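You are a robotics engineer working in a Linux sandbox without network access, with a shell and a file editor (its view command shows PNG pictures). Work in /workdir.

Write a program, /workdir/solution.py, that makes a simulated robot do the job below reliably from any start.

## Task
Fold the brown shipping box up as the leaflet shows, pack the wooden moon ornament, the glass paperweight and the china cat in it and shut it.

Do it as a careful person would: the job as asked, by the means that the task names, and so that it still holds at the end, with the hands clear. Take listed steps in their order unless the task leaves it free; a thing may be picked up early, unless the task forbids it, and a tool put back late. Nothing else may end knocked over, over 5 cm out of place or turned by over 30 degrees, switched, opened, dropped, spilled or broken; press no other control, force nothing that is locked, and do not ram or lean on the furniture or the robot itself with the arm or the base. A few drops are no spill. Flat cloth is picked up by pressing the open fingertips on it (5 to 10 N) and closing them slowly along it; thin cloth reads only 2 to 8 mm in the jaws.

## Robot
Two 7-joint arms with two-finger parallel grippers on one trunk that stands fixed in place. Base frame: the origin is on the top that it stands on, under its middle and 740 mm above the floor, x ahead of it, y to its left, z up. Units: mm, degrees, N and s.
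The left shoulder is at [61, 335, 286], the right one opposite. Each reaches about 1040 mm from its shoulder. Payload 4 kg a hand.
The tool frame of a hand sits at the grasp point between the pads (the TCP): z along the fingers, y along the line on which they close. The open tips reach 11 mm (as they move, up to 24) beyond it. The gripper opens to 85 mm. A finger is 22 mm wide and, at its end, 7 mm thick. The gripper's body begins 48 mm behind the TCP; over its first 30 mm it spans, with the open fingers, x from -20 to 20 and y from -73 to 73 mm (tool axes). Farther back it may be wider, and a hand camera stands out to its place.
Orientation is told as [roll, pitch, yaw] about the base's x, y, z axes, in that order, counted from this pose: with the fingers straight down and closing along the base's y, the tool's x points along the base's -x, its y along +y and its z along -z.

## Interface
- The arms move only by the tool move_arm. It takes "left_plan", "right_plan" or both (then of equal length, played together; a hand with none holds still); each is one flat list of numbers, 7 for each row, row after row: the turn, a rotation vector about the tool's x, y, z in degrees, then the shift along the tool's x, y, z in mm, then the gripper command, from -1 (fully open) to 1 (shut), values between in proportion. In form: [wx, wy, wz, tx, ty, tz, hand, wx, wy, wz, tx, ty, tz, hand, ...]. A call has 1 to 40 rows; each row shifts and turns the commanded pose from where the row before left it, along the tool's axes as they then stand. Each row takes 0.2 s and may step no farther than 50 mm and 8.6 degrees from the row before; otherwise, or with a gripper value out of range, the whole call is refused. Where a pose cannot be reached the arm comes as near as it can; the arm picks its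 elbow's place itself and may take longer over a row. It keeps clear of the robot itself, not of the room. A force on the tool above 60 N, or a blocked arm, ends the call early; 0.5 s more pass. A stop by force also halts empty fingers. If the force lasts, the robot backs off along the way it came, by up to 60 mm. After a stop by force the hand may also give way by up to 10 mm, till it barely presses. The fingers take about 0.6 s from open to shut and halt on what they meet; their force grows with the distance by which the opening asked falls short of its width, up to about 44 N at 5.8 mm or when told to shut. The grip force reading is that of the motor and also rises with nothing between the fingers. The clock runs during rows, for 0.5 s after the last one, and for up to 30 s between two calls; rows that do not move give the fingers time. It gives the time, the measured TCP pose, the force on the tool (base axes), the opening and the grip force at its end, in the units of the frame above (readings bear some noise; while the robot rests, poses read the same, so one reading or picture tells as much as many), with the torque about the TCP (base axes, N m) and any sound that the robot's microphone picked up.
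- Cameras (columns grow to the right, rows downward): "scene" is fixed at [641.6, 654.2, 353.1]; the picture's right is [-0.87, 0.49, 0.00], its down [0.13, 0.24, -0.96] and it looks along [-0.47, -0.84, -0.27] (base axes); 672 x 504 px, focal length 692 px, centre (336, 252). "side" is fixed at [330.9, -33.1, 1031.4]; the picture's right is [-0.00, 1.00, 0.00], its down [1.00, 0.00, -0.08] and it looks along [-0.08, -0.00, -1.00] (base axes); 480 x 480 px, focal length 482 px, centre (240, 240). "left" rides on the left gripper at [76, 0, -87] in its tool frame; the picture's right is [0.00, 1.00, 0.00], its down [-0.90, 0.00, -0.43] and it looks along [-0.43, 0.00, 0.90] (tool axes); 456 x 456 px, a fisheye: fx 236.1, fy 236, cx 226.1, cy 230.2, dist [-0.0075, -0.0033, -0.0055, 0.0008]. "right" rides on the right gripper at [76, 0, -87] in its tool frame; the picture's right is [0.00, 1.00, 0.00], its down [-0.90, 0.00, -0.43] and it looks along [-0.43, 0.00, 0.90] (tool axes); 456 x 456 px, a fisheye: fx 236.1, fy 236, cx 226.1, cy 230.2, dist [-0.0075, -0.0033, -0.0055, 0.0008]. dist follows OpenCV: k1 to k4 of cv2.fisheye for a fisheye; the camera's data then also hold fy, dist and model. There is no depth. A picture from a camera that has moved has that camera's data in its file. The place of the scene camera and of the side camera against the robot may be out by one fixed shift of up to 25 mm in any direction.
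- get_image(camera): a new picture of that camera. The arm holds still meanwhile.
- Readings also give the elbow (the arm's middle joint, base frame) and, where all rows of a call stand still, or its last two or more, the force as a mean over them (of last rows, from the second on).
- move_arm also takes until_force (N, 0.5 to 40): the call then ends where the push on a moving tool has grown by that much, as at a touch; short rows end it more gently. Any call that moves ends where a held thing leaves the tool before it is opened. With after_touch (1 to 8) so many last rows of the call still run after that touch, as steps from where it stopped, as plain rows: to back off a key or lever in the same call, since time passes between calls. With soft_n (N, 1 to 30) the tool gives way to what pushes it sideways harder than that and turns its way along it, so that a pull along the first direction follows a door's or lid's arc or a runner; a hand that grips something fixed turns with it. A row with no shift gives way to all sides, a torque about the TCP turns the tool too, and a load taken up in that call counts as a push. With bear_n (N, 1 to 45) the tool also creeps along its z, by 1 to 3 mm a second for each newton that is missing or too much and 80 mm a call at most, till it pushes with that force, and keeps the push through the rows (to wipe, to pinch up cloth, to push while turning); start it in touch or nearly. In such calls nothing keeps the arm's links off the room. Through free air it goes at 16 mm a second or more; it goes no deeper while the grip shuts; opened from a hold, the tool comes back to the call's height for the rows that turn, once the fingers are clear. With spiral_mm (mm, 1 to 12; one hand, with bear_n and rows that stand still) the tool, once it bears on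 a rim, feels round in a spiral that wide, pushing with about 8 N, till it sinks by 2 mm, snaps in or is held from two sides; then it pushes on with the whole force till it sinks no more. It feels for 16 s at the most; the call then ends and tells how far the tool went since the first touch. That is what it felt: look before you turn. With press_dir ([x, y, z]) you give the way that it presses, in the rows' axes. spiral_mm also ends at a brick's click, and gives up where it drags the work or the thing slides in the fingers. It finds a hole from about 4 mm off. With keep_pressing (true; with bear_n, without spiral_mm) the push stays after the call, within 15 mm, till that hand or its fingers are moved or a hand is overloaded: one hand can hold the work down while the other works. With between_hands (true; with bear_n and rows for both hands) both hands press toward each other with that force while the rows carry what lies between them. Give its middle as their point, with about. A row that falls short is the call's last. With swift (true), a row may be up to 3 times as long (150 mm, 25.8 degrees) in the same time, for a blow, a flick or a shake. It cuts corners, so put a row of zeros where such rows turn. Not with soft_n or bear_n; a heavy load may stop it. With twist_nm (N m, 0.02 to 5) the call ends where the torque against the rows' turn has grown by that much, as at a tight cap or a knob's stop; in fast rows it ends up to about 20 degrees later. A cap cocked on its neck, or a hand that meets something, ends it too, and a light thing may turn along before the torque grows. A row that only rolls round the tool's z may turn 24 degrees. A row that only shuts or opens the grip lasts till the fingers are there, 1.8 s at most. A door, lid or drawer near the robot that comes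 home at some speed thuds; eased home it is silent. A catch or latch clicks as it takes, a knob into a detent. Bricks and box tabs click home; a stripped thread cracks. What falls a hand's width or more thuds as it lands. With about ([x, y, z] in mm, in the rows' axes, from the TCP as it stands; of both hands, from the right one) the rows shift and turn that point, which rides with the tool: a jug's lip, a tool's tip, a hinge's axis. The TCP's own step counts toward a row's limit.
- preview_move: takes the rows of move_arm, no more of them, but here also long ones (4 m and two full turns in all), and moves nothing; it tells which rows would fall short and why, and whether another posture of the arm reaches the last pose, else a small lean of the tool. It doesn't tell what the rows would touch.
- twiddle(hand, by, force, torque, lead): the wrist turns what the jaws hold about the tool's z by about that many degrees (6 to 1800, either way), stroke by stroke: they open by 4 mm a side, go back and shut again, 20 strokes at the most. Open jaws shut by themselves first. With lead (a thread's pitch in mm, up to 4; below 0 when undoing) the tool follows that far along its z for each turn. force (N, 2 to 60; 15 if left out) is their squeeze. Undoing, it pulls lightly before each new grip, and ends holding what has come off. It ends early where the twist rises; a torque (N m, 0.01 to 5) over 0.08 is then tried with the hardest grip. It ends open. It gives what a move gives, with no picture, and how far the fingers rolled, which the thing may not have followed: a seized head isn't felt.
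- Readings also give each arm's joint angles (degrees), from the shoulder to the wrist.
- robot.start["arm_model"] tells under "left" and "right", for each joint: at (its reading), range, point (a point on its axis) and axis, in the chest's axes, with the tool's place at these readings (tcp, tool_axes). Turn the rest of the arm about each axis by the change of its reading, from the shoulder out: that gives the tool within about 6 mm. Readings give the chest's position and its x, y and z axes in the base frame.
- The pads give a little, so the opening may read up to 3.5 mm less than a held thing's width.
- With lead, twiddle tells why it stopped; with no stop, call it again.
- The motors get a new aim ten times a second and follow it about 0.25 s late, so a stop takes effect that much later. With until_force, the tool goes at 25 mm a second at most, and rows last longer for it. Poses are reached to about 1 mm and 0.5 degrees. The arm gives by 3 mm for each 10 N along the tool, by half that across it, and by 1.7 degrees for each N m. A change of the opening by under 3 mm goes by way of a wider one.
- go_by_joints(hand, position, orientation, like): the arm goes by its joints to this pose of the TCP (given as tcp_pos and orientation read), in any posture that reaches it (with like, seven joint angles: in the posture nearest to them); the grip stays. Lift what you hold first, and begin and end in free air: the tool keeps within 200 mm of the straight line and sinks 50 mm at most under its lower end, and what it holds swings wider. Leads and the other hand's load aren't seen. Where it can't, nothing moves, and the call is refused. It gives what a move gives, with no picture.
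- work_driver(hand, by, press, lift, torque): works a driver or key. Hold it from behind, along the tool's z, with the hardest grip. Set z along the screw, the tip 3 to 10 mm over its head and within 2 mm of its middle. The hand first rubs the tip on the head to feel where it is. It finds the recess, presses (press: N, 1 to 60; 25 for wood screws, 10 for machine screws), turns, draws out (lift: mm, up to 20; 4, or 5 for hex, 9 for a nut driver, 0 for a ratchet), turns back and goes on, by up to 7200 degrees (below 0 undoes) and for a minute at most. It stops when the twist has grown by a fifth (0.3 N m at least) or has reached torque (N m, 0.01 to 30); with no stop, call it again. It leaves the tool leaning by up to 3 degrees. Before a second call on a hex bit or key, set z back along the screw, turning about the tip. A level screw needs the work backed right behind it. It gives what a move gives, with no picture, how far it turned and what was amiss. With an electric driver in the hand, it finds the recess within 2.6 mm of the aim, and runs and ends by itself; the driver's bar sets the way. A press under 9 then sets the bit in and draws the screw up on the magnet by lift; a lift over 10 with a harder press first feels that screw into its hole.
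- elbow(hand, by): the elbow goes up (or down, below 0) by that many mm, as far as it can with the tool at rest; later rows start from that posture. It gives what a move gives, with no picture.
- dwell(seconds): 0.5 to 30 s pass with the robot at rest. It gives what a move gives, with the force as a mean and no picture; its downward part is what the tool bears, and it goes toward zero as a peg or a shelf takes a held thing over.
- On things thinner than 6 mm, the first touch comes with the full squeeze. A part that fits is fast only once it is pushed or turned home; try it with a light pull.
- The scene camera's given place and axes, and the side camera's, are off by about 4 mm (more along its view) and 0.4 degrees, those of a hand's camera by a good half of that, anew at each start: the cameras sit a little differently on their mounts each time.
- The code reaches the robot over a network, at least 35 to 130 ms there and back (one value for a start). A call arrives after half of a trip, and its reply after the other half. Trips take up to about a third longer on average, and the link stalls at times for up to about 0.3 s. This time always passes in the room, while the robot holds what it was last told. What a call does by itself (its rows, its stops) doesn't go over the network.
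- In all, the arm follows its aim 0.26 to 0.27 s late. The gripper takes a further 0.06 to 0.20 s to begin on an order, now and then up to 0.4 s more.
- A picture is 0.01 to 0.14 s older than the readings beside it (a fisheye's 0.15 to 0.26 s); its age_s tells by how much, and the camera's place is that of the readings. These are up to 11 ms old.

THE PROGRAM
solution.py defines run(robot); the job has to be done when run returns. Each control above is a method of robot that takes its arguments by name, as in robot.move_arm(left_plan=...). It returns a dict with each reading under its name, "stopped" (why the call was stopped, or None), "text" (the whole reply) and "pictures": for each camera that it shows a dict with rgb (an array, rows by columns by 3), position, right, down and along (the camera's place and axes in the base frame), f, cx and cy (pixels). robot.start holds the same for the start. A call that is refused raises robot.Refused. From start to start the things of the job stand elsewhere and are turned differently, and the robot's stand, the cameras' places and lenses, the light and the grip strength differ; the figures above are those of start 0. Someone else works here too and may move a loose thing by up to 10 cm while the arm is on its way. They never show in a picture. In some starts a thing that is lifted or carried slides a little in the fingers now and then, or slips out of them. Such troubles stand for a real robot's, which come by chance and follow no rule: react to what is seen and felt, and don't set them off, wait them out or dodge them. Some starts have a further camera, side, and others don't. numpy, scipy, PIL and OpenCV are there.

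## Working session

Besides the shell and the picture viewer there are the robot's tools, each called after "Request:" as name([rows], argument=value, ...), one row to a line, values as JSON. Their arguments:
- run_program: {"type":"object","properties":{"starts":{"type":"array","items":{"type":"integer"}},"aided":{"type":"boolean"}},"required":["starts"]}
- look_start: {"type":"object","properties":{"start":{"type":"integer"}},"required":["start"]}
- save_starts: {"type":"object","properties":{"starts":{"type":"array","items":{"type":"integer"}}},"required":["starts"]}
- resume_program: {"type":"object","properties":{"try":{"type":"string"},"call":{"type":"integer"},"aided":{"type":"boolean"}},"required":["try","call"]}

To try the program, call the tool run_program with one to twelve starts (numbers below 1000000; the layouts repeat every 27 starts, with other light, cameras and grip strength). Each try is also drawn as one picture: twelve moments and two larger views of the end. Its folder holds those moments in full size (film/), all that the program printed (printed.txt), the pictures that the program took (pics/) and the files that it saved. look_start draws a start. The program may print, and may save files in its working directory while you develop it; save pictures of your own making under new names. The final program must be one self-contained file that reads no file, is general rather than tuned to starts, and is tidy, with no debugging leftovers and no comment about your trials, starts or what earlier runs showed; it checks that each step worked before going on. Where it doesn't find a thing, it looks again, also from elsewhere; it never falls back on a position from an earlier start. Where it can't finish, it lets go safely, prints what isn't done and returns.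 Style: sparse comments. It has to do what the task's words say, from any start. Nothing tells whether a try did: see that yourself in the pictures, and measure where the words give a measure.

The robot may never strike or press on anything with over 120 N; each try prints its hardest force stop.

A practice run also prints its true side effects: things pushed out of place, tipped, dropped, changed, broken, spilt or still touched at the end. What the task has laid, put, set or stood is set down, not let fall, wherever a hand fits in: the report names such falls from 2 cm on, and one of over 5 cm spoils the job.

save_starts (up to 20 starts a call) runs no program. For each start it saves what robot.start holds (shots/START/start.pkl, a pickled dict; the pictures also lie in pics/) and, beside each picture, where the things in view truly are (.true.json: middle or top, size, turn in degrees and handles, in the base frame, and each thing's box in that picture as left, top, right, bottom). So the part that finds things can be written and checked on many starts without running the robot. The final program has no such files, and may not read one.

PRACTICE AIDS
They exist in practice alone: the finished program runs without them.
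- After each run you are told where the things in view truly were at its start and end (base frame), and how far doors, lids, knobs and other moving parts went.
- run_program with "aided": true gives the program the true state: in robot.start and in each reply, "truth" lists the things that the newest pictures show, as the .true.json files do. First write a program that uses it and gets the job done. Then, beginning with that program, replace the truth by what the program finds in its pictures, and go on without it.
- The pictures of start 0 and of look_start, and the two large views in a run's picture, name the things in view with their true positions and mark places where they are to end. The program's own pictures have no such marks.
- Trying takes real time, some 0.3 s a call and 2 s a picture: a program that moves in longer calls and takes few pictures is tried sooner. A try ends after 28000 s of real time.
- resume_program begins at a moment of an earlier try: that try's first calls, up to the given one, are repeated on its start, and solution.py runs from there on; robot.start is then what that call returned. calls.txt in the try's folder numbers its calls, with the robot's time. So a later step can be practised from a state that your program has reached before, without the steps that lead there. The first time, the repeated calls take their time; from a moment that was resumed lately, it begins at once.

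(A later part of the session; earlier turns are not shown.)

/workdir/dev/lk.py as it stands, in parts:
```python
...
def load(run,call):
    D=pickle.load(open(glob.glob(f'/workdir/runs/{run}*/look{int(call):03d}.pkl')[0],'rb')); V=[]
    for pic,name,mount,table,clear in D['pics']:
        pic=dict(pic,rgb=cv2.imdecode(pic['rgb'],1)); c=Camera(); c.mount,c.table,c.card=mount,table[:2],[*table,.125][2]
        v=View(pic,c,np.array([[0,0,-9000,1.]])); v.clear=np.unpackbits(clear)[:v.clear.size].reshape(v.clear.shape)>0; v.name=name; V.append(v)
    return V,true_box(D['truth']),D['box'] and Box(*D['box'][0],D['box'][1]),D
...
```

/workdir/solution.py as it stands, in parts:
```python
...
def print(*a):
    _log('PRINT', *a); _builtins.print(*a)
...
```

```bash
cd /workdir; cat > lg.sh <<'EOF'
# usage: lg.sh RUN FROM TO [drop pattern] [width]
cd /workdir; awk -v a=$2 -v b=$3 '{n=substr($1,2)+0; if (n>=a && n<=b) print}' runs/$1*/log.txt | grep -v -E "${4:-locate|choose}" | sed -E 's/plan=\{score=[^ ]* //; s/ (RS|LS|RFE|LFE|RBE|LBE)=(8[4-9]|9[0-3])//g; s/(folding|creasing) the //' | cut -c1-${5:-190}
EOF
bash lg.sh 065_start43 150 316 'locate' | head -60
```

```text
#150 300s choose scores=(0,-2097,-1702,-1208,-685,-644,-621,-624,-602,-524,-460,-499,-544,-701,-694,-0,-200,-567) 
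#150 300s DONE right front ear in [286 270 156.3 RBE=-16] TRUE [286 269 156.0 RBE=-17]
#150 300s plan step=right back ear in margin=11.0 side=-1 work={yaw=180 lean=(0,14)} help={spot=(0,-150) yaw=270 lean=(0,0)}} 
#161 317s ear force=(1,0,0) 
#165 328s upright force=(2,0,0) TRUE [288 268 157.0]
#172 337s choose scores=(0,-1768,-1826,-1893,-1923,-1908,-1664,-1155,-1103,-1023,-1016,-974,-899,-810,-587,-0,-218,-324) 
#172 337s DONE right back ear in [288 268 157.3] TRUE [288 268 157.0]
#172 337s plan step=raising the front margin=20.0 side=1 work={hand=-1 yaw=-90 lean=0} help={spot=(0,50) yaw=180 lean=(0,0)}} 
#187 358s front edge y=-168 force=6.5 push=4.8 ground=0.51 
#199 378s choose scores=(0,-16712,-15521,-13774,-10776,-7210,-3283,-928,-1267,-2635,-4987,-5504,-6861) 
#199 378s DONE raising the front [290 271 157.0 FW=50 WT=2 IW=1] TRUE [289 271 157.0 FW=49 WT=5 IW=1]
#199 378s plan step=rolling the front over margin=20.0 side=1 work={x=0 yaw=-90 tilt=-12} help={spot=(0,100) yaw=180 lean=(14,14)}} 
#211 396s roll at=(-31,67) force=(0,1,3) TRUE [289 271 157.0 FW=90 WT=56 IW=11]
#212 399s roll at=(-36,35) force=(0,-1,10) TRUE [289 272 157.0 FW=77 WT=82 IW=33]
#213 401s roll at=(-28,54) force=(-0,0,0) TRUE [289 272 157.0 FW=51 WT=45 IW=13]
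#214 403s roll at=(-30,27) force=(-0,0,-0) TRUE [289 272 157.0 FW=51 WT=45 IW=13]
#215 405s roll at=(-46,15) force=(-0,-0,0) TRUE [289 272 157.0 FW=51 WT=45 IW=13]
#217 410s roll at=(-30,45) force=(0,-0,-0) TRUE [289 272 157.0 FW=51 WT=45 IW=13]
#222 415s choose scores=(-14508,-15113,-12786,-3835,-5619,-4650,-14989,-13024,-7776,-116,-3979,-4263,-12286,-8013,0,-2363,-3619,-4663) 
#222 415s FAILED rolling the front over [290 271 157.1 FW=52 WT=43 IW=2] TRUE [289 272 157.0 FW=51 WT=45 IW=13]
#222 415s plan step=rolling the front over margin=20.0 side=1 work={x=15 yaw=-90 tilt=-12} help={spot=(0,100) yaw=180 lean=(14,14)}} 
#233 433s roll at=(-31,67) force=(0,-0,0) TRUE [289 273 157.0 FW=51 WT=45 IW=13]
#234 435s roll at=(-36,35) force=(0,-0,-0) TRUE [289 273 157.0 FW=51 WT=45 IW=13]
#235 438s roll at=(-28,54) force=(0,0,-0) TRUE [289 273 157.0 FW=51 WT=45 IW=13]
#236 440s roll at=(-30,27) force=(-0,0,-0) TRUE [289 273 157.0 FW=51 WT=45 IW=13]
#237 442s roll at=(-46,15) force=(-0,-0,0) TRUE [289 273 157.0 FW=51 WT=45 IW=13]
#239 447s roll at=(-30,45) force=(-0,-0,-0) TRUE [289 273 157.0 FW=51 WT=45 IW=13]
#244 452s choose scores=(-13956,-15145,-12910,-3515,-5479,-4810,-15262,-13227,-7838,-325,-3207,-3524,-12530,-8212,0,-1805,-3148,-3950) 
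#244 452s FAILED rolling the front over [289 272 157.2 FW=52 WT=43 IW=2] TRUE [289 272 157.0 FW=51 WT=45 IW=13]
#244 452s plan step=rolling the front over margin=20.0 side=1 work={x=-15 yaw=-90 tilt=-12} help={spot=(0,100) yaw=180 lean=(14,14)}} 
#256 471s roll at=(-31,67) force=(-0,-0,-0) TRUE [289 273 157.0 FW=51 WT=45 IW=13]
#257 474s roll at=(-36,35) force=(-0,-0,0) TRUE [289 273 157.0 FW=51 WT=45 IW=13]
#258 476s roll at=(-28,54) force=(-0,-0,0) TRUE [289 273 157.0 FW=51 WT=45 IW=13]
#259 478s roll at=(-30,27) force=(0,-0,0) TRUE [289 273 157.0 FW=51 WT=45 IW=13]
#260 480s roll at=(-46,15) force=(-0,-0,0) TRUE [289 273 157.0 FW=51 WT=45 IW=13]
#262 486s roll at=(-30,45) force=(-0,-0,0) TRUE [289 274 157.0 FW=51 WT=45 IW=13]
#267 490s choose scores=(-14546,-14986,-12714,-3876,-5580,-4942,-15019,-13161,-7843,-479,-3560,-4130,-12213,-7823,0,-1352,-3536,-4468) 
#267 490s FAILED rolling the front over [290 273 157.1 FW=52 WT=43 IW=2] TRUE [289 273 157.0 FW=51 WT=45 IW=13]
#267 490s plan step=rolling the front over margin=20.0 side=1 work={x=0 yaw=-90 tilt=-12} help={spot=(0,100) yaw=180 lean=(14,14)}} 
#279 508s roll at=(-31,67) force=(-0,-0,0) TRUE [290 274 157.0 FW=51 WT=45 IW=13]
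#280 511s roll at=(-36,35) force=(-0,-0,-0) TRUE [290 274 157.0 FW=51 WT=45 IW=13]
#281 514s roll at=(-28,54) force=(0,0,0) TRUE [290 274 157.0 FW=51 WT=45 IW=13]
#282 516s roll at=(-30,27) force=(-0,-0,-0) TRUE [290 274 157.0 FW=51 WT=45 IW=13]
#283 518s roll at=(-46,15) force=(-0,0,0) TRUE [290 274 157.0 FW=51 WT=45 IW=13]
#285 523s roll at=(-30,45) force=(0,0,0) TRUE [290 274 157.0 FW=51 WT=45 IW=13]
#290 528s choose scores=(-14382,-14984,-12724,-3773,-5690,-5201,-15170,-13172,-7727,-335,-2893,-3213,-12126,-7748,0,-1438,-3134,-3995) 
#290 528s FAILED rolling the front over [290 274 157.1 FW=52 WT=43 IW=2] TRUE [290 274 157.0 FW=51 WT=45 IW=13]
#290 528s plan step=rolling the front over margin=20.0 side=1 work={x=-15 yaw=-90 tilt=-12} help={spot=(0,100) yaw=180 lean=(14,14)}} 
#302 546s roll at=(-31,67) force=(-0,-1,0) TRUE [290 275 157.0 FW=51 WT=45 IW=13]
#303 549s roll at=(-36,35) force=(0,0,-0) TRUE [290 275 157.0 FW=51 WT=45 IW=13]
#304 551s roll at=(-28,54) force=(-0,0,0) TRUE [290 275 157.0 FW=51 WT=45 IW=13]
#305 553s roll at=(-30,27) force=(-0,0,0) TRUE [290 275 157.0 FW=51 WT=45 IW=13]
#306 556s roll at=(-46,15) force=(0,0,0) TRUE [290 276 157.0 FW=51 WT=45 IW=13]
#308 561s roll at=(-30,45) force=(0,0,0) TRUE [290 276 157.0 FW=51 WT=45 IW=13]
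#313 565s choose scores=(-14777,-15175,-12853,-3995,-5719,-4700,-15172,-13273,-7830,-392,-3495,-3693,-12316,-8030,0,-1739,-2947,-3743) 
#313 565s FAILED rolling the front over [291 275 157.0 FW=52 WT=43 IW=2] TRUE [290 275 157.0 FW=51 WT=45 IW=13]
#313 565s PRINT Stopped, as repeated tries failed. Not done: rolling the front over, locking the front, right wing, creasing the left wing, creasing the flap, raising the back, packing the w
#316 575s END TRUE [290 275 157.0 FW=51 WT=45 IW=13] cpu 116
```

```bash
cd /workdir; grep -h -E 'roll at' runs/065_start{29,46,48}/log.txt | sed -E 's/TRUE \[[-0-9. ]*//; s/ ?(RS|LS|RFE|LFE|RBE|LBE)=[0-9]+//g; s/#[0-9]* [0-9]*s roll at=//; s/force=//; s/[A-Z]+=//g' | tr '\n' ' ' | cut -c1-2200; echo; bash lg.sh 065_start29 135 215 'locate|choose' 260
```

```text
(-31,67) (-0,-1,2) 86 65 7] (-36,35) (-2,-1,13) 76 75 44] (-28,54) (-0,0,0) 46 46 19] (-30,27) (-0,-0,-0) 46 46 19] (-46,15) (-0,-0,0) 46 46 19] (-30,45) (0,0,-0) 46 46 19] (-48,50) (0,-0,1) gap=44.5 84 69 25] (-40,35) (1,-1,3) gap=44.8 90 82 28] (-43,18) (0,1,3) gap=44.8 90 96 35] (-49,5) (-0,2,4) gap=45.2 90 98 50] (-53,4) (-0,4,1) gap=37.0 90 98 55] (-57,4) (-0,5,1) gap=28.8 90 97 60] (-68,6) (0,2,4) gap=15.6 89 73 98] (-68,6) (1,-3,7) gap=9.3 90 72 108] (-31,67) (-0,-1,3) 91 56 11] (-36,35) (1,1,10) 79 84 30] (-28,54) (0,0,0) 51 46 11] (-30,27) (-0,-0,-0) 51 46 11] (-46,15) (-0,0,-0) 51 46 11] (-30,45) (0,-0,0) 51 46 11] (-48,50) (-1,-0,2) gap=45.6 89 71 16] (-40,35) (-0,-1,3) gap=45.6 91 88 19] (-43,18) (-1,1,5) gap=46.0 91 98 30] (-49,5) (-0,3,2) gap=46.0 90 98 46] (-53,4) (1,3,1) gap=36.5 90 98 51] (-57,4) (1,3,-0) gap=28.7 90 97 56] (-68,6) (2,-2,-1) gap=9.7 90 71 109] (-68,6) (3,-8,-2) gap=9.2 90 71 109] (-31,67) (1,0,4) 91 55 11] (-36,35) (2,-0,13) 79 87 24] (-28,54) (-0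,-1,1) 78 79 14] (-30,27) (-2,2,15) 81 73 46] (-28,54) (0,0,0) 51 47 20] (-30,27) (0,-0,-0) 51 47 20] (-46,15) (-0,-0,0) 51 47 20] (-30,45) (0,-0,0) 51 47 20] (-48,50) (0,-1,1) gap=45.4 86 65 24] (-40,35) (-1,-0,2) gap=45.4 90 78 30] (-43,18) (-1,1,3) gap=45.4 90 94 36] (-49,5) (-0,2,4) gap=45.8 90 98 51] (-53,4) (-1,3,3) gap=36.0 90 98 57] (-57,4) (-2,5,3) gap=29.0 90 97 59] (-68,6) (1,-2,7) gap=9.3 90 71 109] (-68,6) (1,-3,8) gap=9.3 90 71 109] 

#137 282s preview_move left hand would fall short: row 10, 11, 12 (row 10: the arm would meet the other arm; short by 23.0 mm and 1.0 degrees; no clear posture reaches the last pose from here; it does with the tool turned by [-11.0, -10.0, 0.0] degrees about t
#150 298s move_arm left hand out of reach, approached as far as the arm can: row 2 (row 2: the arm would meet the other arm; short by 13.0 mm and 0.0 degrees)
#150 298s PRINT While left back ear in: a pose was out of reach.
#155 302s FAILED left back ear in [204 -37 449.4 RBE=-25 LBE=-27] TRUE [204 -37 89.0 RBE=-23 LBE=-29]
#155 302s plan step=left back ear in margin=17.1 side=1 work={yaw=270 lean=(-10,-10)} help={spot=(-55,190) yaw=180 lean=(0,20)}} 
#156 302s preview_move left hand would fall short: row 1, 2 (row 1: the arm would meet the other arm; short by 1.0 mm and 4.0 degrees; another posture of the arm reaches the last pose)
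#159 306s preview_move left hand would fall short: row 1, 2 (row 1: the arm would meet the other arm; short by 1.0 mm and 4.0 degrees; another posture of the arm reaches the last pose)
#161 307s preview_move left hand would fall short: row 1, 2 (row 1: the arm would meet the other arm; short by 1.0 mm and 4.0 degrees; another posture of the arm reaches the last pose)
#162 307s preview_move left hand would fall short: row 1, 2 (row 1: the arm would meet the other arm; short by 1.0 mm and 4.0 degrees; another posture of the arm reaches the last pose)
#163 307s preview_move left hand would fall short: row 1, 2 (row 1: the arm would meet the other arm; short by 1.0 mm and 4.0 degrees; another posture of the arm reaches the last pose)
#164 307s preview_move left hand would fall short: row 1, 2 (row 1: the arm would meet the other arm; short by 1.0 mm and 4.0 degrees; another posture of the arm reaches the last pose)
#180 330s ear force=(-1,1,0) 
#184 341s upright force=(-2,-0,24) TRUE [206 -48 87.0 RBE=-23 LBE=82]
#191 349s DONE left back ear in [206 -52 446.0 RFE=95 RBE=-24] TRUE [206 -48 87.0 LS=78 RBE=-23 LBE=82]
#191 349s place place=(186,68,349) promise=17.3 now=-4.3 step=right back ear in 
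#191 349s slide place=(186,68,349) stop=(186,68,349) margin=20.0 side=1 work={spot=(101,0) turn=180 lean=0} help={spot=1}} 
#193 383s STOP stopped in row 20 (right hand): the arm was blocked; the commanded pose is now the measured one
#193 383s PRINT Before right back ear in: stopped in row 20 (right hand): the arm was blocked; the commanded pose is now the measured one.
#198 387s place place=(181,33,357) promise=16.3 now=-5.3 step=right back ear in 
#198 387s slide place=(181,33,357) stop=(181,33,357) margin=20.0 side=1 work={spot=(99,0) turn=180 lean=0} help={spot=0}} 
#211 431s plan step=right back ear in margin=20.0 side=1 work={yaw=0 lean=(10,10)} help={spot=(0,-150) yaw=90 lean=(20,0)}} 
```

```bash
cd /workdir; bash lg.sh 065_start29 468 528 'locate|choose' 200; echo; bash lg.sh 065_start46 440 564 'choose|locate|tuck at' 200
```

```text
#473 892s DONE raising the back [202 14 182.5 RBE=81 FW=90 WT=70 IW=93 BW=41 FL=97 RW=50 LW=42] TRUE [202 14 -178.0 FW=89 WT=91 IW=88 BW=41 FL=96 RW=50 LW=43]
#473 892s carry margin=20.0 side=1 work={yaw=180 lean=12} help={spot=1}} yaw=0 
#477 901s sight name=wooden moon ornament share=0.85 place=[142 540 164] TRUE [144.0, 540.0, 14.0] 73.0 0
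#479 902s sight name=wooden moon ornament share=0.84 place=[142 540 162] TRUE [144.0, 540.0, 14.0] 73.0 0
#481 905s grasp gap=0.00 force=(-0,-0,0) 
#481 905s PRINT While packing the wooden moon ornament: the fingers missed it.
#485 909s sight name=wooden moon ornament share=0.83 place=[141 539 162] TRUE [144.0, 540.0, 14.0] 73.0 0
#485 909s FAILED packing the wooden moon ornament [202 14 182.4 RBE=81 FW=91 WT=68 IW=93 BW=42 FL=97 RW=51 LW=43] TRUE [202 14 -178.0 FW=89 WT=91 IW=88 BW=41 FL=96 RW=50 LW=43]
#485 909s carry margin=20.0 side=1 work={yaw=180 lean=12} help={spot=1}} yaw=270 
#489 914s sight name=wooden moon ornament share=0.82 place=[143 541 162] TRUE [144.0, 540.0, 14.0] 73.0 0
#491 916s sight name=wooden moon ornament share=0.83 place=[144 541 162] TRUE [144.0, 540.0, 14.0] 73.0 0
#493 919s grasp gap=0.00 force=(0,0,0) 
#493 919s PRINT While packing the wooden moon ornament: the fingers missed it.
#497 923s sight name=wooden moon ornament share=0.83 place=[143 540 168] TRUE [144.0, 540.0, 14.0] 73.0 0
#497 923s FAILED packing the wooden moon ornament [202 15 182.4 RBE=81 FW=92 WT=66 IW=93 BW=41 FL=97 RW=51 LW=42] TRUE [202 14 -178.0 FW=89 WT=91 IW=88 BW=41 FL=96 RW=50 LW=43]
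#497 923s carry margin=20.0 side=1 work={yaw=180 lean=12} help={spot=1}} yaw=270 
#501 928s sight name=wooden moon ornament share=0.83 place=[144 538 162] TRUE [144.0, 540.0, 14.0] 73.0 0
#503 930s sight name=wooden moon ornament share=0.84 place=[144 540 162] TRUE [144.0, 540.0, 14.0] 73.0 0
#505 933s grasp gap=0.00 force=(0,-0,0) 
#505 933s PRINT While packing the wooden moon ornament: the fingers missed it.
#509 937s sight name=wooden moon ornament share=0.83 place=[144 540 158] TRUE [144.0, 540.0, 14.0] 73.0 0
#509 937s FAILED packing the wooden moon ornament [202 15 182.3 RBE=81 FW=92 WT=64 IW=94 BW=41 FL=97 RW=52 LW=42] TRUE [202 14 -178.0 FW=89 WT=91 IW=88 BW=41 FL=96 RW=50 LW=43]
#509 937s carry margin=20.0 side=1 work={yaw=180 lean=12} help={spot=1}} yaw=270 
#513 942s sight name=wooden moon ornament share=0.83 place=[144 538 162] TRUE [144.0, 540.0, 14.0] 73.0 0
#515 946s sight name=wooden moon ornament share=0.90 place=[144 538 164] TRUE [144.0, 540.0, 14.0] 73.0 0
#517 950s grasp gap=48.0 force=(0,-0,3) 
#525 965s set z=-1.1 gap=48.0 

#443 824s sight name=glass paperweight share=0.73 place=[411 236 73] TRUE [411.0, 243.0, 19.0] -171.0 0
#443 824s DONE packing the glass paperweight [382 189 76.9 RS=94 RFE=81 LBE=99 FW=89 WT=76 IW=92 BW=41 FL=103 RW=48 LW=47] TRUE [381 187 77.0 LBE=99 FW=89 WT=95 IW=84 BW=41 FL=95 RW=40 LW=48]
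#443 824s carry margin=20.0 side=-1 work={yaw=90 lean=12} help={spot=4}} yaw=180 
#448 834s sight name=china cat share=0.84 place=[227 -554 326] TRUE [231.0, -551.0, 14.0] -31.0 0
#448 834s carry margin=20.0 side=-1 work={yaw=90 lean=12} help={spot=4}} yaw=0 
#451 837s sight name=china cat share=0.91 place=[233 -554 330] TRUE [231.0, -551.0, 14.0] -31.0 0
#453 838s sight name=china cat share=0.88 place=[225 -554 330] TRUE [231.0, -551.0, 14.0] -31.0 0
#455 844s grasp gap=39.3 force=(-0,0,2) 
#463 860s set z=8.1 gap=34.9 
#467 863s sight name=china cat share=0.69 place=[364 195 181] TRUE [356.0, 196.0, 17.0] 161.0 0
#467 863s DONE packing the china cat [383 188 76.9 LBE=99 FW=89 WT=73 IW=92 BW=40 FL=103 RW=45 LW=48] TRUE [381 187 77.0 LBE=99 FW=89 WT=95 IW=84 BW=41 FL=95 RW=40 LW=48]
#467 863s plan step=lid margin=20.0 side=-1 work={x=-30 yaw=90 tilt=-14} help={x=0 yaw=-90 tilt=0 lean=-12}} 
#484 895s DONE lid [381 188 76.9 LBE=99 FW=90 WT=73 IW=92 BW=49 LID=24 FL=97 RW=36 LW=48] TRUE [381 187 77.0 LBE=99 FW=89 WT=95 IW=84 BW=91 LID=25 FL=95 RW=40 LW=48]
#484 895s plan step=tucking the wings in margin=18.7 side=1 work={across=1 yaw=180 tilt=-16} help={across=-1 yaw=0 tilt=16}} 
#503 925s FAILED tucking the wings in [392 189 82.5 LS=94 FW=90 WT=88 IW=90 BW=43 LID=24 FL=98 RW=51 LW=49] TRUE [391 192 82.0 LBE=99 FW=89 WT=95 IW=84 BW=47 LID=38 FL=95 RW=61 LW=48]
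#503 925s place place=(352,189,63) promise=15.0 now=-3.4 step=tucking the wings in 
#503 925s slide place=(352,189,63) stop=(352,189,63) margin=20.0 side=1 work={spot=(0,-73) turn=180 lean=0} help={spot=0}} 
#515 962s plan step=tucking the wings in margin=13.5 side=1 work={across=1 yaw=180 tilt=0} help={across=-1 yaw=0 tilt=0}} 
#530 991s STOP stopped in row 5 (left hand): the arm was blocked (upper arm on something outside); the commanded pose is now the measured one
#530 991s PRINT While tucking the wings in: stopped in row 5 (left hand): the arm was blocked (upper arm on something outside); the commanded pose is now the measured one.
#534 994s DONE tucking the wings in [362 185 61.6 FW=95 WT=88 IW=90 BW=84 LID=75 FL=97 RW=88 LW=88] TRUE [357 188 61.0 LBE=99 FW=89 WT=93 IW=86 BW=45 LID=71 FL=95 RW=87 LW=90]
#534 994s plan step=shutting the lid margin=20.0 side=1 work={yaw=180 lean=(0,0)} help={spot=0}} 
#540 1004s shut z=75 force=(-1,1,10) TRUE [357 188 61.0 LBE=99 FW=89 WT=93 IW=86 BW=90 LID=75 FL=95 RW=87 LW=88]
#541 1006s shut z=65 force=(-7,3,30) TRUE [357 188 61.0 LBE=99 FW=89 WT=95 IW=84 BW=91 LID=75 FL=95 RW=88 LW=88]
#546 1013s FAILED shutting the lid [359 187 61.5 FW=91 WT=87 IW=90 BW=88 LID=91 FL=97 RW=88 LW=88] TRUE [357 188 61.0 LBE=99 FW=89 WT=95 IW=84 BW=90 LID=75 FL=96 RW=88 LW=88]
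#546 1013s plan step=shutting the lid margin=20.0 side=1 work={yaw=225 lean=(0,0)} help={spot=0}} 
#552 1021s shut z=75 force=(-2,2,11) TRUE [357 188 61.0 LBE=99 FW=89 WT=95 IW=84 BW=90 LID=75 FL=96 RW=88 LW=88]
#553 1023s shut z=65 force=(-0,-0,1) TRUE [357 188 61.0 LBE=99 FW=89 WT=95 IW=84 BW=90 LID=82 FL=97 RW=88 LW=88]
#554 1024s shut z=58 force=(0,-1,2) TRUE [357 188 61.0 LBE=99 FW=89 WT=95 IW=84 BW=90 LID=85 FL=97 RW=88 LW=88]
#555 1026s shut z=52 force=(1,-0,2) TRUE [357 188 61.0 LBE=99 FW=89 WT=95 IW=84 BW=90 LID=87 FL=97 RW=88 LW=88]
#556 1027s shut z=47 force=(0,-1,2) TRUE [357 188 61.0 LBE=99 FW=89 WT=95 IW=84 BW=90 LID=90 FL=97 RW=88 LW=88]
#557 1028s shut z=43 force=(-1,-0,2) TRUE [357 188 61.0 LBE=99 FW=89 WT=95 IW=84 BW=90 LID=92 FL=97 RW=88 LW=88]
#562 1035s DONE shutting the lid [358 188 61.5 FW=86 WT=90 IW=90 BW=90 LID=93 FL=98 RW=88 LW=85] TRUE [357 188 61.0 LBE=99 FW=89 WT=95 IW=84 BW=90 LID=92 FL=97 RW=88 LW=88]
#562 1035s PRINT The box is folded, packed and shut.
#564 1040s END TRUE [357 188 61.0 LBE=99 FW=89 WT=95 IW=84 BW=90 LID=92 FL=97 RW=88 LW=88] cpu 213
```

```bash
cd /workdir; ls runs/065_start29 | head -8; ls runs/065_start29/film; sed -n '150p;193p;480,481p;516p' runs/065_start29/calls.txt | cut -c1-700; grep -E '^#(13[0-9]|14[0-9]) ' runs/065_start29/log.txt | grep -v choose | cut -c1-420; bash lg.sh 065_start46 485 534 'choose|locate' 150 | grep tuck
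```

```text
calls.txt
film
film.png
log.txt
look005.pkl
look009.pkl
look013.pkl
look016.pkl
00_0s.png
01_49s.png
02_74s.png
03_146s.png
04_189s.png
05_271s.png
06_341s.png
07_508s.png
08_627s.png
09_874s.png
10_1022s.png
11_1170s.png
150 298.2 s move_arm
193 382.7 s move_arm
480 903.1 s move_arm
481 905.1 s move_arm
516 948.6 s move_arm
#134 273s locate box=[204 -37 449.3 RS=90 LS=92 RFE=90 LFE=91 RBE=-24 LBE=-30] share=0.98 TRUE [203 -37 89.0 RS=89 LS=90 RFE=89 LFE=88 RBE=-23 LBE=-29]
#134 273s locate box=[204 -37 449.3 RS=90 LS=92 RFE=90 LFE=91 RBE=-24 LBE=-30] share=0.98 TRUE [203 -37 89.0 RS=89 LS=90 RFE=89 LFE=88 RBE=-23 LBE=-29]
#134 273s DONE folding the right front ear in [204 -37 449.3 RS=90 LS=92 RFE=90 LFE=91 RBE=-24 LBE=-30] TRUE [203 -37 89.0 RS=89 LS=90 RFE=89 LFE=88 RBE=-23 LBE=-29]
#134 273s plan step=folding the left back ear in plan={score=7.6 margin=15.8 side=1 work={yaw=270 lean=(0,0)} help={spot=(-55,190) yaw=180 lean=(0,20)}} 
#137 282s preview_move left hand would fall short: row 10, 11, 12 (row 10: the arm would meet the other arm; short by 23.0 mm and 1.0 degrees; no clear posture reaches the last pose from here; it does with the tool turned by [-11.0, -10.0, 0.0] degrees about the base axes)
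#144 290s locate box=[204 -38 449.3 RS=92 LS=90 RFE=90 LFE=91 RBE=-24 LBE=-28] share=0.99 TRUE [203 -37 89.0 RS=89 LS=90 RFE=89 LFE=88 RBE=-23 LBE=-29]
#149 296s locate box=[204 -37 449.4 RS=92 LS=91 RFE=90 LFE=91 RBE=-24 LBE=-28] share=0.92 TRUE [204 -37 89.0 RS=89 LS=90 RFE=89 LFE=88 RBE=-23 LBE=-29]
#489 904s tuck at=(48,25,139,-1,-19,3) forces=((0,0,-0),(0,0,-0)) TRUE [381 187 77.0 LBE=99 FW=89 WT=95 IW=84 BW=48 LID=25 FL=95 RW=40 LW=48]
#490 907s tuck at=(48,25,92,15,-19,3) forces=((6,-0,-1),(-6,0,0)) TRUE [384 193 79.0 LBE=99 FW=89 WT=95 IW=84 BW=46 LID=26 FL=95 RW=94 LW=84]
#491 908s tuck at=(48,25,92,17,-19,14) forces=((5,-0,-0),(-5,0,-0)) TRUE [386 194 80.0 LBE=99 FW=89 WT=95 IW=84 BW=47 LID=26 FL=95 RW=98 LW=80]
#492 910s tuck at=(48,25,92,17,-19,14) forces=((5,-0,0),(-5,0,-0)) TRUE [386 194 80.0 LBE=99 FW=89 WT=95 IW=84 BW=47 LID=26 FL=95 RW=98 LW=80]
#493 911s tuck at=(48,25,92,17,-19,14) forces=((5,0,-0),(-6,0,1)) TRUE [385 194 80.0 LBE=99 FW=89 WT=95 IW=84 BW=47 LID=26 FL=95 RW=98 LW=80]
#494 915s tuck at=(90,48,92,17,-0,14) forces=((4,1,1),(-4,1,4)) TRUE [388 191 81.0 LBE=99 FW=89 WT=95 IW=84 BW=47 LID=44 FL=95 RW=105 LW=70]
#495 916s tuck at=(90,54,92,17,0,14) forces=((3,-0,1),(-5,1,4)) TRUE [390 192 82.0 LBE=99 FW=89 WT=95 IW=84 BW=47 LID=44 FL=95 RW=107 LW=70]
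#496 918s tuck at=(90,60,92,17,0,14) forces=((6,-0,2),(-4,1,3)) TRUE [391 193 83.0 LBE=99 FW=89 WT=95 IW=84 BW=47 LID=44 FL=95 RW=101 LW=75]
#497 919s tuck at=(90,66,92,17,0,14) forces=((3,0,1),(-2,1,1)) TRUE [392 193 83.0 LBE=99 FW=89 WT=95 IW=84 BW=47 LID=44 FL=95 RW=100 LW=78]
#498 920s tuck at=(90,74,92,17,0,14) forces=((2,-1,1),(-2,0,0)) TRUE [391 192 83.0 LBE=99 FW=89 WT=95 IW=84 BW=47 LID=45 FL=95 RW=94 LW=76]
#499 922s tuck at=(90,74,115,17,0,14) forces=((0,-0,0),(0,0,1)) TRUE [391 192 82.0 LBE=99 FW=89 WT=95 IW=84 BW=47 LID=45 FL=95 RW=61 LW=48]
#503 925s FAILED tucking the wings in [392 189 82.5 LS=94 FW=90 WT=88 IW=90 BW=43 LID=24 FL=98 RW=51 LW=49] TRUE [391 192 82.0 LBE=99 FW=89 WT=95 IW=8
#503 925s place place=(352,189,63) promise=15.0 now=-3.4 step=tucking the wings in 
#515 962s plan step=tucking the wings in margin=13.5 side=1 work={across=1 yaw=180 tilt=0} help={across=-1 yaw=0 tilt=0}} 
#520 972s tuck at=(43,25,134,4,-15,3) forces=((-0,-0,-1),(0,0,-0)) TRUE [353 192 62.0 LBE=99 FW=89 WT=93 IW=86 BW=45 LID=24 FL=95 RW=61 LW=48]
#521 975s tuck at=(43,25,92,15,-15,3) forces=((7,0,0),(-6,0,2)) TRUE [351 188 61.0 LBE=99 FW=89 WT=93 IW=86 BW=45 LID=24 FL=95 RW=92 LW=91]
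#522 976s tuck at=(43,25,92,17,-15,14) forces=((5,-0,0),(-5,0,1)) TRUE [351 188 61.0 LBE=99 FW=89 WT=93 IW=86 BW=46 LID=24 FL=95 RW=91 LW=90]
#523 978s tuck at=(43,25,92,17,-15,14) forces=((6,1,-1),(-5,-1,1)) TRUE [351 188 61.0 LBE=99 FW=89 WT=93 IW=86 BW=46 LID=24 FL=95 RW=91 LW=90]
#524 979s tuck at=(43,25,92,17,-15,14) forces=((6,0,0),(-6,-0,1)) TRUE [351 188 61.0 LBE=99 FW=89 WT=93 IW=86 BW=45 LID=24 FL=95 RW=91 LW=90]
#525 983s tuck at=(90,48,92,17,-0,14) forces=((4,-1,2),(-5,0,0)) TRUE [357 188 61.0 LBE=99 FW=89 WT=93 IW=86 BW=45 LID=46 FL=95 RW=90 LW=92]
#526 984s tuck at=(90,54,92,17,0,14) forces=((4,-1,1),(-4,-1,1)) TRUE [357 188 61.0 LBE=99 FW=89 WT=93 IW=86 BW=45 LID=51 FL=95 RW=91 LW=90]
#527 986s tuck at=(90,60,92,17,0,14) forces=((3,0,2),(-4,1,0)) TRUE [358 189 61.0 LBE=99 FW=89 WT=93 IW=86 BW=45 LID=57 FL=95 RW=90 LW=90]
#528 987s tuck at=(90,66,92,17,0,14) forces=((4,-0,1),(-4,-0,1)) TRUE [358 189 61.0 LBE=99 FW=89 WT=93 IW=86 BW=45 LID=62 FL=95 RW=92 LW=90]
#529 988s tuck at=(90,74,92,17,0,14) forces=((4,0,1),(-3,-0,1)) TRUE [358 189 61.0 LBE=99 FW=89 WT=93 IW=86 BW=45 LID=71 FL=95 RW=93 LW=90]
#530 991s PRINT While tucking the wings in: stopped in row 5 (left hand): the arm was blocked (upper arm on something outside); the commanded pose is 
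#534 994s DONE tucking the wings in [362 185 61.6 FW=95 WT=88 IW=90 BW=84 LID=75 FL=97 RW=88 LW=88] TRUE [357 188 61.0 LBE=99 FW=89 WT=93 IW=86 BW=45 
```

```bash
cd /workdir; cat > dev/dump.py <<'EOF'
import pickle
def run(robot):
    s = dict(robot.start); s.pop('pictures', None)
    pickle.dump(s, open('start.pkl', 'wb'))
    print([l for l in s['text'].split('\n') if any(k in l for k in ('joint', 'elbow', 'tcp_pos', 'orientation', 'stopped'))])
    for cam in ('scene', 'side', 'left', 'right'):
        try: robot.get_image(camera=cam)
        except robot.Refused: pass
EOF
cp dev/dump.py solution.py
```

```text
(no output)
```

Request:
resume_program(try="065_start29", call=193)

```text
start 29: the program ran to its end; ended at 382 s after 4 calls; force stops 0; side effects: none; picture: runs/066_start29/film.png
truly, at the start (base frame, mm): brown shipping box middle [85.0, 160.0, 2.0], turned -9.0 degrees; wooden moon ornament middle [144.0, 540.0, 14.0], turned 73.0 degrees; brown shipping box inside top [85.0, 161.0, 3.0], turned -9.0 degrees; glass paperweight middle [3.0, 535.0, 16.0], turned -38.0 degrees; china cat middle [76.0, 652.0, 14.0], turned -77.0 degrees; brown shipping box right front ear middle [189.0, 40.0, 2.0], turned to -0.0 degrees (shut 90.0, open 0.0); brown shipping box right side middle [205.0, 141.0, 2.0], turned to 0.0 degrees (shut 90.0, open 0.0); brown shipping box right lid wing middle [226.0, 336.0, 2.0], turned to 0.0 degrees (shut 90.0, open 0.0); brown shipping box right back ear middle [221.0, 238.0, 2.0], turned to 0.0 degrees (shut 90.0, open 0.0); brown shipping box lid flap middle [130.0, 439.0, 2.0], turned to 0.0 degrees (shut 90.0, open 0.0); brown shipping box front wall middle [70.0, 62.0, 2.0], turned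 to -0.0 degrees (shut 90.0, open 0.0); brown shipping box wall top middle [66.0, 36.0, 2.0], turned to -0.0 degrees (shut 90.0, open 0.0); brown shipping box inner wall middle [62.0, 11.0, 2.0], turned to 0.0 degrees (shut 90.0, open 0.0); brown shipping box lid middle [115.0, 351.0, 2.0], turned to 0.0 degrees (shut 90.0, open 0.0)
truly, at the end (base frame, mm): brown shipping box middle [200.0, -28.0, 2.0], turned 92.0 degrees; wooden moon ornament middle [144.0, 540.0, 14.0], turned 73.0 degrees; brown shipping box inside top [198.0, -28.0, 3.0], turned 92.0 degrees; glass paperweight middle [3.0, 535.0, 16.0], turned -38.0 degrees; china cat middle [76.0, 652.0, 14.0], turned -77.0 degrees; brown shipping box right side middle [195.0, 71.0, 24.0], turned to 88.6 degrees (shut 90.0, open 0.0); brown shipping box right front ear middle [271.0, 46.0, 25.0], turned to 87.8 degrees (shut 90.0, open 0.0); brown shipping box right back ear middle [98.0, 77.0, 24.0], turned to -21.9 degrees (shut 90.0, open 0.0); brown shipping box front wall middle [299.0, -24.0, 1.0], turned to -0.1 degrees (shut 90.0, open 0.0); brown shipping box wall top middle [325.0, -23.0, 1.0], turned to -0.0 degrees (shut 90.0, open 0.0); brown shipping box left front ear middle [277.0, -95.0, 24.0], turned to 87.8 degrees (shut 90.0, open 0.0); brown shipping box back wall middle [100.0, -32.0, 2.0], turned to -0.0 degrees (shut 90.0, open 0.0); brown shipping box inner wall middle [350.0, -22.0, 1.0], turned to -0.0 degrees (shut 90.0, open 0.0); brown shipping box left side middle [204.0, -127.0, 24.0], turned to 90.3 degrees (shut 90.0, open 0.0); brown shipping box left back ear middle [128.0, -105.0, 24.0], turned to 86.7 degrees (shut 90.0, open 0.0); brown shipping box right lid wing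 middle [-1.0, 75.0, 2.0], turned to 0.1 degrees (shut 90.0, open 0.0)
truly, parts that move: brown shipping box right front ear turns from 90 (shut) to 0 (open) degrees: -0 at the start, -46.1 to 153.5 on the way, 87.8 at the end; brown shipping box right side turns from 90 (shut) to 0 (open) degrees: 0 at the start, 0 to 151 on the way, 88.6 at the end; brown shipping box right lid wing turns from 90 (shut) to 0 (open) degrees: 0 at the start, 0 to 0.1 on the way, 0.1 at the end; brown shipping box right back ear turns from 90 (shut) to 0 (open) degrees: 0 at the start, -46.1 to 0 on the way, -21.9 at the end; brown shipping box lid flap turns from 90 (shut) to 0 (open) degrees: 0 at the start, 0 to 0.1 on the way, 0.1 at the end; brown shipping box front wall turns from 90 (shut) to 0 (open) degrees: -0 at the start, -0.1 to 0.1 on the way, -0.1 at the end; brown shipping box wall top turns from 90 (shut) to 0 (open) degrees: -0 at the start, -0 to -0 on the way, -0 at the end; brown shipping box inner wall turns from 90 (shut) to 0 (open) degrees: 0 at the start, 0 to 0 on the way, -0 at the end
['left_tcp_pos: [215.3, 52.5, 138.3]', 'left_orientation: [-0.4, -0.2, 176.1]', 'left_joint angles: [-90.9, -20.4, -139.0, 122.9, -19.2, 43.5, -31.7]', 'left_elbow: [46.4, 182.8, 681.3]', 'right_tcp_pos: [254.6, -164.8, 274.6]', 'right_orientation: [4.4, -4.4, -59.7]', 'right_joint angles: [75.8, -8.8, 25.1, 120.5, 10.4, 65.2, 65.3]', 'right_elbow: [49.4, -392.0, 703.2]', "left joints allow a turn about the tool's z of: [220.0, -170.0]", "right joints allow a turn about the tool's z of: [250.0, -190.0]", 'stopped in row 22 (right hand): the arm was blocked (upper arm on something outside); the commanded pose is now the measured one']
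```

```bash
cd /workdir; ls runs/066_start29/pics runs/066_start29/film; python3 - <<'EOF'
from PIL import Image
import glob
fs=sorted(glob.glob('runs/066_start29/pics/*.png'))
ims=[Image.open(f) for f in fs if 'scene' in f or 'side' in f][-2:]+[Image.open(sorted(glob.glob('runs/066_start29/film/*'))[-1])]
W=sum(i.width for i in ims); o=Image.new('RGB',(W,max(i.height for i in ims))); x=0
for i in ims: o.paste(i,(x,0)); x+=i.width
o.save('m1.png'); print(o.size)
EOF
```

```text
runs/066_start29/film:
00_0s.png
01_25s.png
02_49s.png
03_67s.png
04_92s.png
05_136s.png
06_168s.png
07_202s.png
08_238s.png
09_281s.png
10_335s.png
11_382s.png

runs/066_start29/pics:
226_scene.json
226_scene.png
227_side.json
227_side.png
228_left.json
228_left.png
229_right.json
229_right.png
(1792, 504)
```

View /workdir/m1.png

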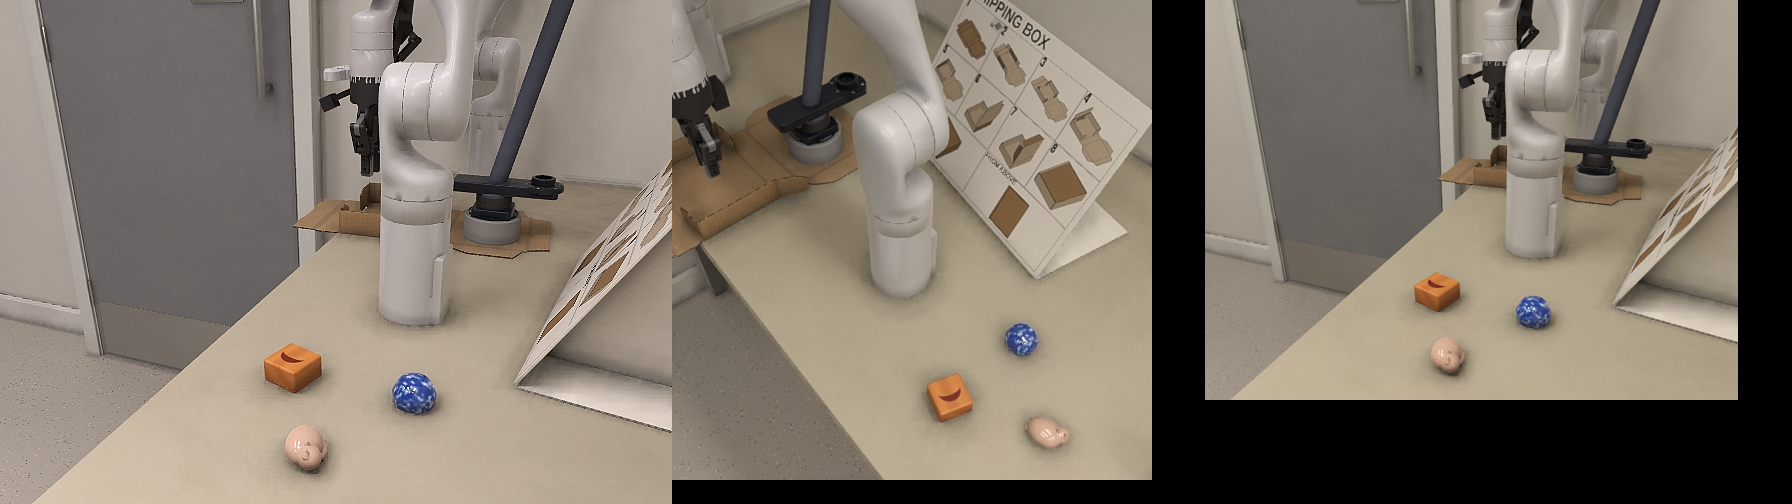

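```bash
cd /workdir/dev; cat > rm.py <<'EOF'
import pickle,sys,glob,numpy as np
for f in sorted(glob.glob('/workdir/runs/0[56]*/room.pkl')):
    if not any(a in f for a in sys.argv[1:]): continue
    r=pickle.load(open(f,'rb')); t=r['things']; xs=np.arange(-250,700,10); ys=np.arange(-1000,1001,10)
    top=t[:,:,65]==0
    free=ys[~top[30]]; print(f.split('/')[-2],'free y',free.min(),free.max(),'free x',xs[~top[:,100]].min(),xs[~top[:,100]].max(),'front',r['front'])
EOF
python3 rm.py 065 050 052; cd ..; cp dev/dump.py solution.py
```

```text
050_start40 free y -840 1000 free x -250 690 front 375.0
050_start48 free y -430 900 free x -250 690 front 395.0
052_start17 free y -480 1000 free x -250 690 front 425.0
052_start48 free y -430 900 free x -250 690 front 395.0
065_start29 free y -430 1000 free x -250 690 front 275.0
065_start43 free y -1000 720 free x -250 590 front 585.0
065_start46 free y -1000 430 free x -250 620 front 615.0
065_start48 free y -430 900 free x -250 690 front 395.0
```

Request:
resume_program(try="065_start46", call=530)

```text
start 46: the program ran to its end; ended at 990 s after 4 calls; force stops 1, the hardest at 62 N; side effects: none; picture: runs/067_start46/film.png
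truly, at the start (base frame, mm): brown shipping box middle [107.0, -170.0, 2.0], turned 167.0 degrees; wooden moon ornament middle [119.0, -602.0, 14.0], turned 57.0 degrees; brown shipping box inside top [107.0, -172.0, 3.0], turned 167.0 degrees; glass paperweight middle [28.0, -689.0, 16.0], turned -34.0 degrees; china cat middle [231.0, -551.0, 14.0], turned -31.0 degrees; leaflet middle [403.0, -212.0, 133.0], turned -93.0 degrees; brown shipping box left front ear middle [248.0, -97.0, 2.0], turned to -0.0 degrees (shut 90.0, open 0.0); brown shipping box left side middle [226.0, -196.0, 2.0], turned to 0.0 degrees (shut 90.0, open 0.0); brown shipping box inner wall middle [140.0, -23.0, 2.0], turned to 0.0 degrees (shut 90.0, open 0.0); brown shipping box wall top middle [134.0, -48.0, 2.0], turned to -0.0 degrees (shut 90.0, open 0.0); brown shipping box front wall middle [129.0, -73.0, 2.0], turned to -0.0 degrees (shut 90.0, open 0.0); brown shipping box left back ear middle [204.0, -293.0, 2.0], turned to 0.0 degrees (shut 90.0, open 0.0); leaflet middle [474.0, -960.0, 133.0], turned -90.0 degrees; wide tower middle [195.0, -820.0, 47.0], turned -90.0 degrees; tall tower middle [275.0, -895.0, 39.0], turned -90.0 degrees; brown shipping box left lid wing middle [174.0, -386.0, 2.0], turned to 0.0 degrees (shut 90.0, open 0.0)
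truly, at the end (base frame, mm): brown shipping box middle [266.0, 125.0, 2.0], turned 152.0 degrees; wooden moon ornament middle [121.0, -599.0, 14.0], turned 58.0 degrees; brown shipping box inside top [265.0, 124.0, 3.0], turned 152.0 degrees; glass paperweight middle [28.0, -689.0, 16.0], turned -34.0 degrees; china cat middle [231.0, -551.0, 14.0], turned -31.0 degrees; brown shipping box left back ear middle [295.0, 22.0, 24.0], turned to 79.7 degrees (shut 90.0, open 0.0); brown shipping box left side middle [354.0, 79.0, 24.0], turned to 89.9 degrees (shut 90.0, open 0.0); brown shipping box inner wall middle [337.0, 258.0, 2.0], turned to 0.6 degrees (shut 90.0, open 0.0); brown shipping box wall top middle [325.0, 236.0, 2.0], turned to -0.5 degrees (shut 90.0, open 0.0); brown shipping box left front ear middle [366.0, 162.0, 24.0], turned to 77.6 degrees (shut 90.0, open 0.0); brown shipping box back wall middle [220.0, 38.0, 2.0], turned to 0.0 degrees (shut 90.0, open 0.0); brown shipping box front wall middle [313.0, 213.0, 2.0], turned to 0.0 degrees (shut 90.0, open 0.0); brown shipping box right side middle [177.0, 173.0, 24.0], turned to 83.9 degrees (shut 90.0, open 0.0); brown shipping box left lid wing middle [273.0, -100.0, 2.0], turned to 0.3 degrees (shut 90.0, open 0.0); brown shipping box lid middle [176.0, -45.0, 2.0], turned to 0.0 degrees (shut 90.0, open 0.0); brown shipping box right back ear middle [123.0, 92.0, 23.0], turned to -22.8 degrees (shut 90.0, open 0.0)
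truly, parts that move: brown shipping box left front ear turns from 90 (shut) to 0 (open) degrees: -0 at the start, -50.5 to 145.8 on the way, 77.6 at the end; brown shipping box left side turns from 90 (shut) to 0 (open) degrees: 0 at the start, 0 to 152.2 on the way, 89.9 at the end; brown shipping box inner wall turns from 90 (shut) to 0 (open) degrees: 0 at the start, -0.1 to 0.7 on the way, 0.6 at the end; brown shipping box wall top turns from 90 (shut) to 0 (open) degrees: -0 at the start, -0.5 to 1.8 on the way, -0.5 at the end; brown shipping box front wall turns from 90 (shut) to 0 (open) degrees: -0 at the start, -0.3 to 1 on the way, 0 at the end; brown shipping box left back ear turns from 90 (shut) to 0 (open) degrees: 0 at the start, -50.5 to 155.5 on the way, 79.7 at the end; brown shipping box left lid wing turns from 90 (shut) to 0 (open) degrees: 0 at the start, 0 to 0.4 on the way, 0.3 at the end; brown shipping box back wall turns from 90 (shut) to 0 (open) degrees: -0 at the start, -0.6 to 0.3 on the way, 0 at the end
['left_tcp_pos: [425.5, 293.7, 46.5]', 'left_orientation: [2.0, 16.0, 62.2]', 'left_joint angles: [-8.8, 38.4, -5.6, 111.9, -13.8, 40.9, 133.4]', 'left_elbow: [315.8, 376.3, 617.4]', 'right_tcp_pos: [306.9, 67.3, 105.0]', 'right_orientation: [0.0, 14.0, -118.3]', 'right_joint angles: [83.2, 32.0, 36.4, 114.8, -42.4, 30.9, 43.8]', 'right_elbow: [94.8, -105.7, 641.6]', "left joints allow a turn about the tool's z of: [120.0, -360.0]", "right joints allow a turn about the tool's z of: [240.0, -230.0]"]
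```

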